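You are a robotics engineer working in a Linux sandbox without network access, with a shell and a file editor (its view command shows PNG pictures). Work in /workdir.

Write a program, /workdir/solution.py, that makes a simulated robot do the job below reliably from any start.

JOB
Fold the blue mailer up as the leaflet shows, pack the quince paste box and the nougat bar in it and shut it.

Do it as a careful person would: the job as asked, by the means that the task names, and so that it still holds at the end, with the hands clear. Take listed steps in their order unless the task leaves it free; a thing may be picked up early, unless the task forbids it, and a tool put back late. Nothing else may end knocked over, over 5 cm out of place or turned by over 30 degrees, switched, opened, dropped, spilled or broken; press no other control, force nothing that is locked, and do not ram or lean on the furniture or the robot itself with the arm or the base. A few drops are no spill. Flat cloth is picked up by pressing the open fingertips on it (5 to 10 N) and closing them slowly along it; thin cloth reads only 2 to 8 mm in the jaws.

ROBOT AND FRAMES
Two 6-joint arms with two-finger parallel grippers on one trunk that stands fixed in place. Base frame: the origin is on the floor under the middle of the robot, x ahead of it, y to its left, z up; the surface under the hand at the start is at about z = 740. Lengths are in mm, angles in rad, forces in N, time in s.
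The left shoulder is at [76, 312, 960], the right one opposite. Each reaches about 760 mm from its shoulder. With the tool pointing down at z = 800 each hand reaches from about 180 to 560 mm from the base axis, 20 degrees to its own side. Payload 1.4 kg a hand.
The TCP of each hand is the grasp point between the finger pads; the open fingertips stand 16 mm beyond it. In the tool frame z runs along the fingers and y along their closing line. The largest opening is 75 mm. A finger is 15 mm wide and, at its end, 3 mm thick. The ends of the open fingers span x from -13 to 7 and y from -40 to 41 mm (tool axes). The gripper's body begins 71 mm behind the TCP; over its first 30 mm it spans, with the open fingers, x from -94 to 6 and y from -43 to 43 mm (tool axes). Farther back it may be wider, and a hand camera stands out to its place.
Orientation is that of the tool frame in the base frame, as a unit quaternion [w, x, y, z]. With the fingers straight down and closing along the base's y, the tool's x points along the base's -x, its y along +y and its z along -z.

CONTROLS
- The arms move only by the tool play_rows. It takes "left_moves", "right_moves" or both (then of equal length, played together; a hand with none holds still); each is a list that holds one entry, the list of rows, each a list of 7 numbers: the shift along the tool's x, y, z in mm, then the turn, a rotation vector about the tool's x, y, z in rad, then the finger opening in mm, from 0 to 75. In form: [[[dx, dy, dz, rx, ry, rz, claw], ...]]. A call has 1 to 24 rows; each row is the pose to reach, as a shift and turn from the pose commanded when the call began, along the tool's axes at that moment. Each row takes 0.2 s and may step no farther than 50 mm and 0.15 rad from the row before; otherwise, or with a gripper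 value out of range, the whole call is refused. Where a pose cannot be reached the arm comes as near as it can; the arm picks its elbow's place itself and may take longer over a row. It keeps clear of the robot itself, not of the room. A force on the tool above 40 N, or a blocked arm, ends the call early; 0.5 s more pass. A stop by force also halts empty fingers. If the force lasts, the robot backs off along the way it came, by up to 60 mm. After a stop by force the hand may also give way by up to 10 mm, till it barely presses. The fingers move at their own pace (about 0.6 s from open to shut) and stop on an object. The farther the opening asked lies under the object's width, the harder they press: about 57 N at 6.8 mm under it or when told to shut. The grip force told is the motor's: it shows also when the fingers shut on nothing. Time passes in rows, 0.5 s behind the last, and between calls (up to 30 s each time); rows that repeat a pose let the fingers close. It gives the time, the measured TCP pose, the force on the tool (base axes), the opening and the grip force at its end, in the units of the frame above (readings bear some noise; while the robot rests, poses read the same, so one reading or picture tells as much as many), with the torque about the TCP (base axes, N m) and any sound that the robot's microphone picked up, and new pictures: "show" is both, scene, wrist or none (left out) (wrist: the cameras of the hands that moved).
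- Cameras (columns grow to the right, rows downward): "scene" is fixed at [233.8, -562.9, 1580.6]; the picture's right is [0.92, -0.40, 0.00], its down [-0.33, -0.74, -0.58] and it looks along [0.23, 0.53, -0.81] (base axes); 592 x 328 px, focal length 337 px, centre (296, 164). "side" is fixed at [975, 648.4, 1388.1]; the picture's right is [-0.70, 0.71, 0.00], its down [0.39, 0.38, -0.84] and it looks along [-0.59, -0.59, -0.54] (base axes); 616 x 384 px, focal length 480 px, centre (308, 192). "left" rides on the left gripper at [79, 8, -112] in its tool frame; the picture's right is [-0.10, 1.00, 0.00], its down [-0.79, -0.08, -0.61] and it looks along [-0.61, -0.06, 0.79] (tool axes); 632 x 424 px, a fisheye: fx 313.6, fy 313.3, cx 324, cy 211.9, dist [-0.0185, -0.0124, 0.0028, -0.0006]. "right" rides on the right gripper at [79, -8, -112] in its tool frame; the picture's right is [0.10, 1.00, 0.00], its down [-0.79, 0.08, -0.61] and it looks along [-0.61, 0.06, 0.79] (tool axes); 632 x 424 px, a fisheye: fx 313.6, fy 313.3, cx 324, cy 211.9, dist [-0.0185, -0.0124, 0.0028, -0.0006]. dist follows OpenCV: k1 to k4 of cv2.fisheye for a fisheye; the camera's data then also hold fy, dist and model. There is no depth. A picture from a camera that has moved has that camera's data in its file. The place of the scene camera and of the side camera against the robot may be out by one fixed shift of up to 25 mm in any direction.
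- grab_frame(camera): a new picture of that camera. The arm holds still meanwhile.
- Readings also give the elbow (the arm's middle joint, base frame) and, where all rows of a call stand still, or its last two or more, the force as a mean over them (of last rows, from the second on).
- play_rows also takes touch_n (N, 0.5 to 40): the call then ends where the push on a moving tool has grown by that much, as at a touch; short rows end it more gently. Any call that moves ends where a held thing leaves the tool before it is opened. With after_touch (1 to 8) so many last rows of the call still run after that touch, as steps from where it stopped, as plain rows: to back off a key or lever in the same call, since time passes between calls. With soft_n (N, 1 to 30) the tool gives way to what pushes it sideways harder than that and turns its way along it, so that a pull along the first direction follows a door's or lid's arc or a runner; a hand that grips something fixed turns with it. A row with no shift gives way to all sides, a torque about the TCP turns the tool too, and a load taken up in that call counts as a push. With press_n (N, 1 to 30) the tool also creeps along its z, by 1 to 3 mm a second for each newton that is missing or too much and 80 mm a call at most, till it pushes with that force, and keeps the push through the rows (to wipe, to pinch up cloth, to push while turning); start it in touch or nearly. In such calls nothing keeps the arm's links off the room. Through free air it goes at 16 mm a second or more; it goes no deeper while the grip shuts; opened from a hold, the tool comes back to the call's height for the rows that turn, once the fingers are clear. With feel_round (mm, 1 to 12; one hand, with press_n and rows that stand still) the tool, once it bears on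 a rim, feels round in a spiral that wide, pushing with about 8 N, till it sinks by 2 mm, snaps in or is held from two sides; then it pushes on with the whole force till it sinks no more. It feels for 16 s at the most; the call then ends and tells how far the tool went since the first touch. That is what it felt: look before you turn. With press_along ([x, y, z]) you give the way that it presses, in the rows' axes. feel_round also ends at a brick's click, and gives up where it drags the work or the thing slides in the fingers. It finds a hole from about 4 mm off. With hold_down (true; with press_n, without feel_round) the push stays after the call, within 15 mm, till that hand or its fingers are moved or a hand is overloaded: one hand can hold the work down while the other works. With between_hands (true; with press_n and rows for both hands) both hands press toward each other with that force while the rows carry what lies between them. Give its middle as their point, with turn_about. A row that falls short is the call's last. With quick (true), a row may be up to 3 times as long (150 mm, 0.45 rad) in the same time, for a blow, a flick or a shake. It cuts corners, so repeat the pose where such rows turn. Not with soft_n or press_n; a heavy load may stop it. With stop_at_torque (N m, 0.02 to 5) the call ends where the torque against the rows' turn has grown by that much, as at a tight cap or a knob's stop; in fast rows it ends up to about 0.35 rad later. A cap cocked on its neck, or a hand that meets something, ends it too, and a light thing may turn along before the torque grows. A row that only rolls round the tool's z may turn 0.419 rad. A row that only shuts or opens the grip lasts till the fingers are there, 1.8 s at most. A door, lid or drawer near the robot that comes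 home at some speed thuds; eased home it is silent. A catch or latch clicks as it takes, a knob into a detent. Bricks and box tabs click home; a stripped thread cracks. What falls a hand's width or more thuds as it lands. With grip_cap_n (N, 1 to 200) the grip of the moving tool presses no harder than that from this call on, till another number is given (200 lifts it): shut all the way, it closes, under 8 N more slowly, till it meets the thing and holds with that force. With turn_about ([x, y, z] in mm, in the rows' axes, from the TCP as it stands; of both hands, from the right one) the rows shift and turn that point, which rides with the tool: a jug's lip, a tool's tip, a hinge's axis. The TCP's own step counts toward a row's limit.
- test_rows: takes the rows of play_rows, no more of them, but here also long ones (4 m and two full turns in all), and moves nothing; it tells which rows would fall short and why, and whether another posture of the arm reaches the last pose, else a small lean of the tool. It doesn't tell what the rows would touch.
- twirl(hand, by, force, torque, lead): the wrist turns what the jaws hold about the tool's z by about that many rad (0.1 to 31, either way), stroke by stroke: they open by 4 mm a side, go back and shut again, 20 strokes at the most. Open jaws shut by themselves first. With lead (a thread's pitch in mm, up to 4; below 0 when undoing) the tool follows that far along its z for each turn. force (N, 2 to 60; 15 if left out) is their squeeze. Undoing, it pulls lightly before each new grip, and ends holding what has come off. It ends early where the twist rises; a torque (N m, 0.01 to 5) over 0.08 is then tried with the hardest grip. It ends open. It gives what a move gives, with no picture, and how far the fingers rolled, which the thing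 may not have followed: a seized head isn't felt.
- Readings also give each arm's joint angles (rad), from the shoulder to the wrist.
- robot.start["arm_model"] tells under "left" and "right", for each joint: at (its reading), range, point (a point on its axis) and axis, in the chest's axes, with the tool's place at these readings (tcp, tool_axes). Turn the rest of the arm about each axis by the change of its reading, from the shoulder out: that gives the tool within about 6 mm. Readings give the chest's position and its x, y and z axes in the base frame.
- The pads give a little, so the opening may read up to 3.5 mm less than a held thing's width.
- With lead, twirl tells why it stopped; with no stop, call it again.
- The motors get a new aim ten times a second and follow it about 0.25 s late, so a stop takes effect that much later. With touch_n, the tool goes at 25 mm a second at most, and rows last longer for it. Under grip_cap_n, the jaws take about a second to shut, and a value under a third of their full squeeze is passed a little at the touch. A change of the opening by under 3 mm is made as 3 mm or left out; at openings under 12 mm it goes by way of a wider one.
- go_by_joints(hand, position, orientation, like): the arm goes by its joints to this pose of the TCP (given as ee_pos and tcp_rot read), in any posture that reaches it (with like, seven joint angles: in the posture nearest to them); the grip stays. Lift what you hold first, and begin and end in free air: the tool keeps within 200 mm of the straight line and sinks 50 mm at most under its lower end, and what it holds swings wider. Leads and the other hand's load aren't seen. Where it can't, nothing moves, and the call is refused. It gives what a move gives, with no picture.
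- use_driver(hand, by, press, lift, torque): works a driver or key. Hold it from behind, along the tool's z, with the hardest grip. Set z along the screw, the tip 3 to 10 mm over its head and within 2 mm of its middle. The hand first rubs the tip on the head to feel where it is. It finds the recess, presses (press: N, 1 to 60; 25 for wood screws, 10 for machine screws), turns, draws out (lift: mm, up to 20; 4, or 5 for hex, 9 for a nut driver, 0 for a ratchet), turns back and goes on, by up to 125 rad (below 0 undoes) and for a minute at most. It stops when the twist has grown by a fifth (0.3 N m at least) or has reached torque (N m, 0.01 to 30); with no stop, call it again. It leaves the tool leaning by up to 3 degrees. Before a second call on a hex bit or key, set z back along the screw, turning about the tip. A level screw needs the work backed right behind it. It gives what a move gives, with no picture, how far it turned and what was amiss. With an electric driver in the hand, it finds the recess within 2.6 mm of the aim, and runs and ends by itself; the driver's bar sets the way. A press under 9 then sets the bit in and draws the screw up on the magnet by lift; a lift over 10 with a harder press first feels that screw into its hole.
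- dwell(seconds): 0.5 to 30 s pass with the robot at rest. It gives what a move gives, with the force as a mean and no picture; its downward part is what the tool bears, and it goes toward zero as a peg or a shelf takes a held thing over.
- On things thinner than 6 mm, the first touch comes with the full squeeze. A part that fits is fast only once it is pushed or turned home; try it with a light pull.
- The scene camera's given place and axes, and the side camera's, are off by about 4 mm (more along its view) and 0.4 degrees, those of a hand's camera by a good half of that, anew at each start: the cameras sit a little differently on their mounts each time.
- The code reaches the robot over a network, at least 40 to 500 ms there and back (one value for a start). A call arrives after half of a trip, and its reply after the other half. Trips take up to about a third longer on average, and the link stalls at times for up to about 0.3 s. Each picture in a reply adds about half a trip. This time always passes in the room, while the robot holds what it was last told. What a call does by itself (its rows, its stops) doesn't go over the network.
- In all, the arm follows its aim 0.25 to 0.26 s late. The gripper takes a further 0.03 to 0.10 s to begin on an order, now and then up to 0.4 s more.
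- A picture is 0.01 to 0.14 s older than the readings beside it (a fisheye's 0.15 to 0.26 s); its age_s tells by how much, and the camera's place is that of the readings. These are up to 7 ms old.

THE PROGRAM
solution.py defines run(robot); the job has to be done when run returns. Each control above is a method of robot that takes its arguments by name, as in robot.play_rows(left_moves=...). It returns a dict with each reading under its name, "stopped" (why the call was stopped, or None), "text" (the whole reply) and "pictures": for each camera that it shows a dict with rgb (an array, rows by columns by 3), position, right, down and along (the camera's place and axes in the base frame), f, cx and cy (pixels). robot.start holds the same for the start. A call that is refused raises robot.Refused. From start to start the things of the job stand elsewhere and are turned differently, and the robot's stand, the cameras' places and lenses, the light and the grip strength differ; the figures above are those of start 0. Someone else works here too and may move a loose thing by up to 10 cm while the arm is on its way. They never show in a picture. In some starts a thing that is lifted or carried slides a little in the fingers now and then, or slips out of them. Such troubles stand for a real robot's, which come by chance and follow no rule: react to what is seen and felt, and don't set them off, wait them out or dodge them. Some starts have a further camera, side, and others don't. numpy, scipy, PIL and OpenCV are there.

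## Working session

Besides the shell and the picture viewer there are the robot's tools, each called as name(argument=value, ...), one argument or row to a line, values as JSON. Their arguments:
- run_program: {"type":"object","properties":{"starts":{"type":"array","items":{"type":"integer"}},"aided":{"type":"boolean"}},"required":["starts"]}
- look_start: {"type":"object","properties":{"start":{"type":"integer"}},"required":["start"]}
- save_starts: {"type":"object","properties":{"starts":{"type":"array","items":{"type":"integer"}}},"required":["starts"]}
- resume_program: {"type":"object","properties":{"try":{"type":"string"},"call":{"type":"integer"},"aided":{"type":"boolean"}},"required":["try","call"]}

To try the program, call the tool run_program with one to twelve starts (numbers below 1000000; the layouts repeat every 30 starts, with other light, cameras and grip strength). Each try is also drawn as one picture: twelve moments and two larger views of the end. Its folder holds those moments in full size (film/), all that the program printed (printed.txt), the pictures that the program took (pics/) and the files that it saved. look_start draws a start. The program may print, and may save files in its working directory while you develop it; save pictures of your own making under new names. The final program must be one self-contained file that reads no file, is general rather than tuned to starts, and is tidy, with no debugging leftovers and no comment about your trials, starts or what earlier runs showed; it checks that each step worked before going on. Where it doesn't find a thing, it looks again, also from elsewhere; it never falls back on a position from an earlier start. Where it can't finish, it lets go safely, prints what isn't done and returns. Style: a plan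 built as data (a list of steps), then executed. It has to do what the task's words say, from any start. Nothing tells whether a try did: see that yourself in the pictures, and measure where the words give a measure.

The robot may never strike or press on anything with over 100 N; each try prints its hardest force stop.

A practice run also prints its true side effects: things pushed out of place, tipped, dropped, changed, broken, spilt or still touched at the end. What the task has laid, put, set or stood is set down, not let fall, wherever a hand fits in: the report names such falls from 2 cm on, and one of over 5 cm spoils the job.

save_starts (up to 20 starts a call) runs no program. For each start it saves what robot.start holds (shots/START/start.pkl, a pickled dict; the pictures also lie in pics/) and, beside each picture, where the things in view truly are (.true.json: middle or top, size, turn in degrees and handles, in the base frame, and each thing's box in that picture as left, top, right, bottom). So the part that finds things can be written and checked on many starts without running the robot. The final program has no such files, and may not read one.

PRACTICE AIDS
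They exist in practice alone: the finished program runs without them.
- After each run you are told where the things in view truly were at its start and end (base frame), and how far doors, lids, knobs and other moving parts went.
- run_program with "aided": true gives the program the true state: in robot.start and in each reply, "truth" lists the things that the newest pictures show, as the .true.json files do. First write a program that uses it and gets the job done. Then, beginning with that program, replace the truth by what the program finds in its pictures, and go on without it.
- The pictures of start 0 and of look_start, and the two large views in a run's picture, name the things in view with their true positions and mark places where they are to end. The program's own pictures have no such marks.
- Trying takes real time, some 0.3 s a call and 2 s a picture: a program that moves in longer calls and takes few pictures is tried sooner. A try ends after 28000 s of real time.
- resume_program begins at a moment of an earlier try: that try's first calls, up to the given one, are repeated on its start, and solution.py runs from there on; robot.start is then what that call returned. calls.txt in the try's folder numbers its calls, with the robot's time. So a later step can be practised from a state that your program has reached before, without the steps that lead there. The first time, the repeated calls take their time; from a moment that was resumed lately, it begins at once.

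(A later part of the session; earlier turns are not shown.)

```bash
cd /workdir; wc -l src/*.py; ls dev; ls | head -80
```

```text
  288 src/a_geometry.py
  270 src/b_vision.py
  207 src/c_motion.py
  140 src/d_job.py
  184 src/e_prepare.py
  247 src/f_walls.py
  109 src/g_sides.py
  142 src/h_close.py
   69 src/z_plan.py
 1656 total
V4.pkl
arm.py
avg.py
build.py
bundle.py
bundle2.py
bundle3.py
cal13.pkl
cam.py
card.py
common.py
dry.py
e1.py
e10.py
e11.py
e12.py
e13.py
e14.py
e15.py
e16.py
e17.py
e2.py
e3.py
e4.py
e5.py
e6.py
e7.py
e8.py
e9.py
ed.py
fit0.py
fit1.py
fit2.py
fr.py
g1.py
g2.py
g3.py
g4.py
g5.py
g6.py
g7.py
g8.py
geo.py
h1.py
h2.py
h3.py
h4.py
h5.py
harness.py
items.pkl
kerr.py
kerr2.py
kin.py
leaf.png
lib.py
lk.py
lk2.py
m_scene0.png
m_scene1.png
mk.py
mont.py
mot0.py
mot1.py
o.sh
ov.py
ov2.py
p1.py
q.py
sh.py
shots.pkl
show.py
sk.py
summ.py
t1.py
t2.py
tr.py
true_pose.json
v1.py
v2.py
v3.py
v4.py
v5.py
v6.py
v7.py
dev
pics
runs
shots
solution.py
src
start0
```

```bash
cd /workdir; cat src/a_geometry.py src/c_motion.py
```

```text
"""Fold the blue mailer, pack the quince paste box and the nougat bar in it, and shut it.

Lengths are in mm and forces in N. Joint angles are in rad, all other angles in degrees.
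The mailer's frame lies under the middle of its base: x toward its right wall, y toward its lid, z up.
"""
import re
from dataclasses import dataclass, field
from itertools import product

import cv2
import numpy as np
from scipy.optimize import least_squares
from scipy.spatial.transform import Rotation

TABLE = 740.0
HANDS = ('left', 'right')
OTHER = {'left': 'right', 'right': 'left'}
SIGN = {'left': -1.0, 'right': 1.0}


class Trouble(Exception):
    """A step did not go as it should."""


# ---------------------------------------------------------------- frames

def cos(degrees):
    return np.cos(np.radians(degrees))


def sin(degrees):
    return np.sin(np.radians(degrees))


def rx(a):
    c, s = cos(a), sin(a)
    return np.array([[1, 0, 0], [0, c, -s], [0, s, c]])


def ry(a):
    c, s = cos(a), sin(a)
    return np.array([[c, 0, s], [0, 1, 0], [-s, 0, c]])


def rz(a):
    c, s = cos(a), sin(a)
    return np.array([[c, -s, 0], [s, c, 0], [0, 0, 1]])


def turn(vector):
    return cv2.Rodrigues(np.asarray(vector, float))[0]


def pose(R=None, p=(0, 0, 0)):
    T = np.eye(4)
    if R is not None:
        T[:3, :3] = R
    T[:3, 3] = p
    return T


def inv(T):
    return pose(T[:3, :3].T, -T[:3, :3].T @ T[:3, 3])


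def apply(T, points):
    return np.asarray(points, float) @ T[:3, :3].T + T[:3, 3]


def twist(T):
    """A pose as its shift and its rotation vector."""
    return np.r_[T[:3, 3], Rotation.from_matrix(T[:3, :3]).as_rotvec()]


def untwist(x):
    return pose(turn(x[3:]), x[:3])


def between(A, B, share):
    return A @ untwist(share * twist(inv(A) @ B))


def gap(A, B):
    """The distance and the angle between two poses."""
    x = twist(inv(A) @ B)
    return np.linalg.norm(x[:3]), np.degrees(np.linalg.norm(x[3:]))


def raised(T, z):
    return pose(None, (0, 0, z)) @ T


def drawn_back(T, distance):
    return T @ pose(None, (0, 0, -distance))


def on_table(x, y, yaw):
    return pose(rz(yaw), (x, y, TABLE))


def spot(T):
    """The x, y and yaw of a pose on the table."""
    return np.array([T[0, 3], T[1, 3], np.degrees(np.arctan2(T[1, 0], T[0, 0]))])


def wrapped(angle):
    return (angle + 180) % 360 - 180


# ---------------------------------------------------------------- the arms

LIMITS = np.array([[-2.55, 2.55], [-1.535, 2.059], [0.035, 3.054], [-1.535, 1.535], [0.035, 3.106], [-2.059, 2.059]])
UPPER_ARM, FOREARM, WRIST, TOOL = 264.0, np.array([245.0, 0.0, 60.0]), 74.0, np.array([44.0, 0.0, 166.3])
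STIFFNESS = np.array([80.0, 80.0, 80.0, 10.0, 10.0, 10.0])
FRICTION = np.radians([0.33, 1.25, 0.8, 0.72, 0.6, 0.58])
BACKLASH = np.radians([0.125, 0.04, 0.01, 0.02, 0.075, 0.045])
FLEX = np.radians([0.0, 0.075, 0.05, 0.4, 0.85, 0.4])
LINK_WEIGHTS = 9.81 * np.array([1.5, 1.0, 0.45, 0.4, 0.7])
TIP, TIP_CORNER = (1.0, 0.0, 15.5), (7.0, 0.0, 15.5)
CAMERA_CORNERS = list(product((62, 100), (-25, 25), (-140, -98)))
BODY_CORNERS = list(product((-94, 6), (-43, 43), (-101, -71)))
BALL = np.vstack([np.eye(3), -np.eye(3)])
TRUNK = ((-80, -400, 800), (160, 400, 860))


def foot(hand):
    return np.array([60.0, -300.0 * SIGN[hand], 960.0])


def joints_of(hand, reading):
    """The six joint angles, in the right arm's sense for either arm."""
    q = np.array(reading, float)[[0, 1, 3, 4, 5, 6]]
    if hand == 'left':
        q[0], q[4], q[5] = -q[0], np.pi - q[4], -q[5]
    return q


def chain(hand, q):
    """Points on the six joint axes, the axes, and the pose of the tool."""
    a = np.degrees(q)
    R0 = rz(a[0])
    R1 = R0 @ ry(a[1])
    R2 = R1 @ ry(a[2] - 90)
    R3 = R2 @ ry(a[3])
    R4 = R3 @ rz(90 - a[4])
    R = R4 @ rx(a[5]) @ ry(90)
    points = np.cumsum([foot(hand), R0[:, 0] * 20, R1[:, 2] * UPPER_ARM, R2 @ FOREARM, R3[:, 0] * WRIST, [0, 0, 0]], 0)
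    axes = np.array([R0[:, 2], R0[:, 1], R0[:, 1], R0[:, 1], -R3[:, 2], R4[:, 0]])
    return points, axes, pose(R, points[5] + R @ TOOL)


def fk(hand, q):
    return chain(hand, q)[2]


def ik(hand, T):
    """Elbow-up joint angles for a tool pose, and the margin in degrees to the nearest limit."""
    R = T[:3, :3]
    w = T[:3, 3] - R @ TOOL - foot(hand)
    q0 = np.arctan2(w[1], w[0])
    A = rz(-np.degrees(q0)) @ R @ ry(-90)
    swing, pitch, roll = np.arcsin(np.clip(A[1, 0], -1, 1)), np.arctan2(-A[2, 0], A[0, 0]), np.arctan2(-A[1, 2], A[1, 1])
    r, z = np.hypot(w[0], w[1]) - 20 - WRIST * np.cos(pitch), w[2] + WRIST * np.sin(pitch)
    fore = np.linalg.norm(FOREARM)
    c = (r * r + z * z - UPPER_ARM ** 2 - fore ** 2) / (2 * UPPER_ARM * fore)
    bend = np.arccos(np.clip(c, -1, 1))
    q1 = np.arctan2(r, z) - np.arctan2(fore * np.sin(bend), UPPER_ARM + fore * np.cos(bend))
    q2 = bend + np.arctan2(FOREARM[2], FOREARM[0])
    q = np.array([q0, q1, q2, pitch - q1 - q2 + np.pi / 2, np.pi / 2 - swing, roll])
    return q, np.degrees(min((q - LIMITS[:, 0]).min(), (LIMITS[:, 1] - q).min(), bend - 0.1 if c < 1 else 0.9 - c))


def push_torques(hand, q, force):
    """The joint torques in N m that make the fingertips push with a force."""
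    points, axes, T = chain(hand, q)
    return np.cross(axes, apply(T, TIP) - points) @ force / 1000


def sag(hand, q):
    """How far the arm's weight bends the joints beyond their readings."""
    points, axes, T = chain(hand, q)
    centres = np.vstack([(points[1:4] + points[2:5]) / 2, apply(T, [[-44, 0, -140], [-30, 0, -90]])])
    levers = np.array([LINK_WEIGHTS[max(j - 1, 0):] @ (centres[max(j - 1, 0):] - points[j]) for j in range(6)])
    return FLEX * np.cross(levers, axes)[:, 2] / 1000


def true_pose(hand, q, error):
    """The tool's pose under an arm's errors: its joint zeros (6) and the twist of its foot (6)."""
    stand = pose(None, foot(hand))
    return stand @ untwist(error[6:12]) @ inv(stand) @ fk(hand, q + error[:6])


def room(hand, T):
    """How freely an arm takes a pose: the least of its joint margin and its gaps to table, trunk and itself."""
    q, margin = ik(hand, T)
    joints, axes, _ = chain(hand, q)
    camera = apply(T, CAMERA_CORNERS)
    points = np.vstack([apply(T, BODY_CORNERS), camera, joints[4] - 88 * axes[4] + 36 * BALL, joints[3] + 45 * BALL])
    gaps = np.linalg.norm(points - np.clip(points, *TRUNK), axis=1)
    trunk = min(gaps.min(), gaps[:len(BODY_CORNERS)].min() - 42)
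    forearm = np.linalg.norm(camera[:, None] - np.linspace(joints[2], joints[3], 9), axis=2).min() - 33
    return min(margin, (points[:, 2].min() - TABLE) / 1.2, trunk / 1.5, forearm / 1.5)


class Side:
    """A frame on the table as one hand works in it: mirrored for the left hand, so +x is the hand's own side."""

    def __init__(self, hand, M):
        self.M, self.sign = M, SIGN[hand]

    def _at(self, heading, R, point, tip):
        R = self.M[:3, :3] @ rz(90 + self.sign * (heading - 90)) @ R
        return pose(R, self.M[:3, 3] + self.vector(*point) - R @ np.multiply(tip, [1, self.sign, 1]))

    def vector(self, x, y, z):
        return self.M[:3, :3] @ [self.sign * x, y, z]

    def upright(self, point, heading, pitch=0, lean=0, tip=TIP):
        """Fingers down, the gripper's body toward heading; it pitches back toward its camera and leans to its right."""
        return self._at(heading, rx(self.sign * lean) @ ry(180 - pitch), point, tip)

    def slanted(self, point, toward, tilt, roll=0, tip=TIP):
        """The hand tilts toward a direction and rolls about its fingers; at no roll its camera is below."""
        return self._at(toward + 180, ry(180 - tilt) @ rz(self.sign * roll), point, tip)

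    def tip_of(self, T, tip=TIP):
        return apply(inv(self.M) @ T, np.multiply(tip, [1, self.sign, 1])) * [self.sign, 1, 1]


# ---------------------------------------------------------------- the blank

CARD = 3.0


def blank_panels():
    """For each panel its parent, a point of its crease, the way it points and its outline, all when flat."""
    def whole(half):
        return half + [(-x, y) for x, y in reversed(half)]

    panels = {
        'base': (None, (0, 0), (0, 1), whole([(98.3, -59), (98.3, 59)])),
        'front': ('base', (0, -59), (0, -1),
                  whole([(0.1, -110.3), (7.9, -113.6), (11.2, -121.5), (95, -121.5), (95, -59)])),
        'back': ('base', (0, 59), (0, 1), whole([(95, 59), (95, 122)])),
        'lid': ('back', (0, 122), (0, 1), whole([(87, 122), (87, 236.4)])),
        'flap': ('lid', (0, 236.4), (0, 1), whole([(81.3, 236.4), (81.3, 273), (78.6, 283), (71, 290.4), (61, 293)])),
    }
    ear = [(95, 62), (146, 62.5), (148.2, 66), (148.2, 104), (124, 117.7), (95, 119.7)]
    wing = [(87, 123.5), (100, 128.3), (110, 134.8), (119, 143.6), (128, 154.5), (139.8, 173.7), (139.8, 212), (87, 229)]
    for side, sign in SIGN.items():
        for name, parent, outline in (
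                ('front ear', 'front', [(x, -y) for x, y in reversed(ear)]),
                ('back ear', 'back', ear),
                ('outer wall', 'base', [(98.3, -60.4), (161.3, -60.4), (161.3, 60.4), (98.3, 60.4)]),
                ('wall top', f'{side} outer wall', [(161.3, -56.1), (168.2, -55.8), (168.2, 55.8), (161.3, 56.1)]),
                ('inner wall', f'{side} wall top', [(168.2, -55.8), (228.6, -53.5), (228.6, 53.5), (168.2, 55.8)]),
                ('wing', 'lid', wing)):
            outline = [(sign * x, y) for x, y in outline][::int(sign)]
            panels[f'{side} {name}'] = (parent, (outline[0][0], 0), (sign, 0), outline)
    return panels


PANELS = blank_panels()


def panel_poses(folds):
    """For each panel the motion that takes it from the flat blank to its place."""
    poses = {}
    for name, (parent, point, way, _) in PANELS.items():
        R = turn(np.array([way[1], -way[0], 0.0]) * np.radians(folds.get(name, 0.0)))
        pivot = np.array([*point, CARD / 2])
        poses[name] = poses.get(parent, np.eye(4)) @ pose(R, pivot - R @ pivot)
    return poses


@dataclass
class Mailer:
    """Where the mailer lies and how far each crease is folded."""
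    M: np.ndarray
    folds: dict = field(default_factory=lambda: dict.fromkeys(PANELS, 0.0))

    def folded(self, changes):
        return Mailer(self.M, {**self.folds, **changes})

    def frames(self):
        return self.M @ np.array(list(panel_poses(self.folds).values()))


# ---------------------------------------------------------------- moving

OPEN, FULL_GRIP = 75.0, 200.0
FREE = np.zeros(3)


@dataclass
class Way:
    """A waypoint: tool pose, finger opening, push, mm a row, least number of rows. What is left out stays as it is."""
    T: np.ndarray = None
    opening: float = None
    push: np.ndarray = None
    pace: float = None
    rows: int = 1


def down(newtons):
    return np.array([0.0, 0.0, -newtons])


class Arm:
    """One arm: its readings, its calibration, and the commands that bring its soft joints to a true pose and push."""

    def __init__(self, hand, reply):
        self.hand, self.error, self.mount = hand, np.zeros(18), None
        self.command, self.push, self.adrift = None, FREE, False
        self.lead, self.bias = np.zeros(6), np.zeros(6)
        self.read(reply)
        self.goal, self.grip = self.T, min(self.opening, OPEN)

    def read(self, reply):
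        w, x, y, z = reply[f'{self.hand}_tcp_rot']
        self.reading = pose(Rotation.from_quat([x, y, z, w]).as_matrix(), reply[f'{self.hand}_ee_pos'])
        self.opening = reply[f'{self.hand}_opening']
        if self.command is None:
            self.command = self.reading
        q = joints_of(self.hand, reply[f'{self.hand}_joint angles'])
        drive = np.clip(2 * (ik(self.hand, self.command)[0] - q) / FRICTION, -1, 1)
        self.q = q + sag(self.hand, q) - BACKLASH * drive - FLEX * push_torques(self.hand, q, self.push)

    @property
    def T(self):
        return true_pose(self.hand, self.q, self.error)

    @property
    def shortfall(self):
        return np.linalg.norm(apply(self.T, TIP) - apply(self.goal, TIP))

    def camera(self, q, error):
        return true_pose(self.hand, q, error) @ self.mount @ untwist(error[12:])

    def joints_for(self, T):
        stand = pose(None, foot(self.hand))
        return ik(self.hand, stand @ inv(untwist(self.error[6:12])) @ inv(stand) @ T)[0] - self.error[:6]

    def command_for(self, T, push):
        """Take a pose as the next goal, and give the command that allows for sag, friction and the push."""
        q = self.joints_for(T)
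        self.lead = np.clip(self.lead + (q - self.joints_for(self.goal)) / np.radians(0.15), -1, 1)
        self.goal, self.push = T, push
        q = q - sag(self.hand, q) + push_torques(self.hand, q, push) / STIFFNESS
        return fk(self.hand, np.clip(q + self.lead * (FRICTION + BACKLASH) + self.bias, *(LIMITS + [0.01, -0.01]).T))

    def catch_up(self, gain):
        """Add a share of what the joints now fall short by to the commands that follow."""
        self.bias = np.clip(self.bias + gain * (self.joints_for(self.goal) - self.q), -0.12, 0.12)

    def route(self, *poses):
        """Waypoints through free air: the tool goes straight while the wrist turns the way its joints allow."""
        ways, start = [], self.goal
        for T in poses:
            ends = zip(np.linspace(ik(self.hand, start)[0], ik(self.hand, T)[0], 7), np.linspace(start, T, 7))
            ways += [Way(pose(fk(self.hand, q)[:3, :3], on[:3, 3]), pace=42) for q, on in list(ends)[1:-1]] + [Way(T)]
            start = T
        return ways

    def rows(self, ways):
        """Waypoints as single rows of pose, opening and push."""
        T, opening, push, pace, rows = self.goal, self.grip, self.push, 30.0, []
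        for way in ways:
            way = way if isinstance(way, Way) else Way(way)
            start, start_push = T, push
            T, opening, push, pace = (old if new is None else new for old, new in
                                      zip((T, opening, push, pace), (way.T, way.opening, way.push, way.pace)))
            distance, angle = gap(start, T)
            count = int(np.ceil(max(way.rows, distance / pace,
                                    angle / min(6.5, pace) + np.linalg.norm(push - start_push) / 2.5)))
            rows += [(between(start, T, share), opening, start_push + share * (push - start_push))
                     for share in np.arange(1, count + 1) / count]
        return rows


class Rig:
    """The robot's arms, cameras and microphone."""

    def __init__(self, robot):
        self.robot, self.heard, self.at_rest = robot, '', True
        self.arms = {hand: Arm(hand, robot.start) for hand in HANDS}

    def call(self, control, **arguments):
        try:
            reply = getattr(self.robot, control)(**arguments)
        except self.robot.Refused as refusal:
            raise Trouble(f'{control} was refused: {refusal}') from refusal
        if 'left_ee_pos' in reply:
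            for arm in self.arms.values():
                arm.read(reply)
        self.at_rest = control == 'dwell' or (control == 'grab_frame' and self.at_rest)
        self.heard += str(reply.get('heard', ''))
        return reply

    def move(self, hand, *ways, squeeze=None):
        self.move_all({hand: ways}, squeeze)

    def follow(self, hand, ways, gain=0.7, repeats=1):
        """Go through waypoints against a resistance, making up at each for what the hand fell short at the last."""
        arm = self.arms[hand]
        for way in ways:
            for _ in range(repeats):
                self.move(hand, way)
                arm.catch_up(gain)
                if arm.shortfall < 6:
                    break

    def travel(self, hand, *poses, opening=None):
        self.move(hand, Way(opening=opening), *self.arms[hand].route(*poses), Way())

    def move_all(self, ways, squeeze=None):
        """Take each hand through its waypoints, all at the same time."""
        paths = {hand: self.arms[hand].rows(ways[hand]) for hand in ways}
        last, steps = {hand: self.arms[hand].command for hand in paths}, []
        for index in range(max(map(len, paths.values()))):
            commands = {}
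            for hand, path in paths.items():
                T, self.arms[hand].grip, push = path[min(index, len(path) - 1)]
                commands[hand] = self.arms[hand].command_for(T, push)
            count = 1 + int(max(np.max(np.divide(gap(last[hand], commands[hand]), (47, 8))) for hand in paths))
            steps += [{hand: (between(last[hand], commands[hand], share), self.arms[hand].grip) for hand in paths}
                      for share in np.arange(1, count + 1) / count]
            last = commands
        while steps:
            steps, squeeze = self.play(steps, squeeze), None

    def play(self, steps, squeeze):
        """Send one call's worth of steps, and give those that are left."""
        arguments = {} if squeeze is None else {'grip_cap_n': squeeze}
        for hand in steps[0]:
            origin = inv(self.arms[hand].command)
            arguments[f'{hand}_moves'] = [[[*twist(origin @ step[hand][0]).tolist(), float(step[hand][1])]
                                           for step in steps[:24]]]
        reply = self.call('play_rows', **arguments)
        for hand, (command, _) in steps[:24][-1].items():
            self.arms[hand].command = command
        short = [reply[key] for key in reply if 'out of reach' in key]
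        if not (short or reply['stopped']):
            return steps[24:]
        wanted = {hand: (arm.command, arm.grip) for hand, arm in self.arms.items()}
        for hand in HANDS if reply['stopped'] else steps[0]:
            self.arms[hand].command, self.arms[hand].adrift = self.arms[hand].reading, True
        if short or 'held thing' not in reply['stopped']:
            raise Trouble(f'the move ended early: {short or reply["stopped"]}')
        row = re.search(r'stopped in row (\d+)', reply['text'])
        rest = [{**wanted, **step} for step in steps[min(int(row.group(1)) if row else 24, len(steps)) - 1:]]
        return [{hand: (between(self.arms[hand].command, T, share), opening) for hand, (T, opening) in rest[0].items()}
                for share in (0.25, 0.5, 0.75)] + rest

    def resync(self, hand):
        """In free air, command the hand's goal anew in absolute terms."""
        arm = self.arms[hand]
        command = arm.command_for(arm.goal, FREE)
        x, y, z, w = Rotation.from_matrix(command[:3, :3]).as_quat()
        self.call('go_by_joints', hand=hand, position=command[:3, 3].tolist(), orientation=[w, x, y, z])
        arm.command, arm.adrift = command, False

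    def settle(self, hand):
        """In free air, work off what friction leaves between the hand and its goal."""
        arm = self.arms[hand]
        for _ in range(2):
            if arm.shortfall < 0.8:
                return
            short = arm.joints_for(arm.goal) - arm.q
            back = (short * arm.lead < 0) & (abs(short) > np.radians(0.1))
            arm.lead = np.where(back, np.sign(short), arm.lead)
            arm.bias = np.where(back, -1, 1) * (arm.bias + short)
            self.move(hand, Way())

    def press(self, hand, push, squeeze=None):
        """Push from where the hand has got to, without straining toward its former goal."""
        arm = self.arms[hand]
        arm.goal, arm.lead, arm.bias = arm.T, np.zeros(6), np.zeros(6)
        self.move(hand, Way(push=push, rows=2), Way(), squeeze=squeeze)

    def wait(self, seconds):
        self.call('dwell', seconds=seconds)

    def view(self, camera):
        if not self.at_rest:
            self.wait(0.5)
        picture = self.call('grab_frame', camera=camera)['pictures'][camera]
        if camera not in self.arms:
            return View(picture, camera_pose(picture))
        arm = self.arms[camera]
        if arm.mount is None:
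            arm.mount = inv(arm.reading) @ camera_pose(picture)
        return View(picture, arm.camera(arm.q, arm.error))
```

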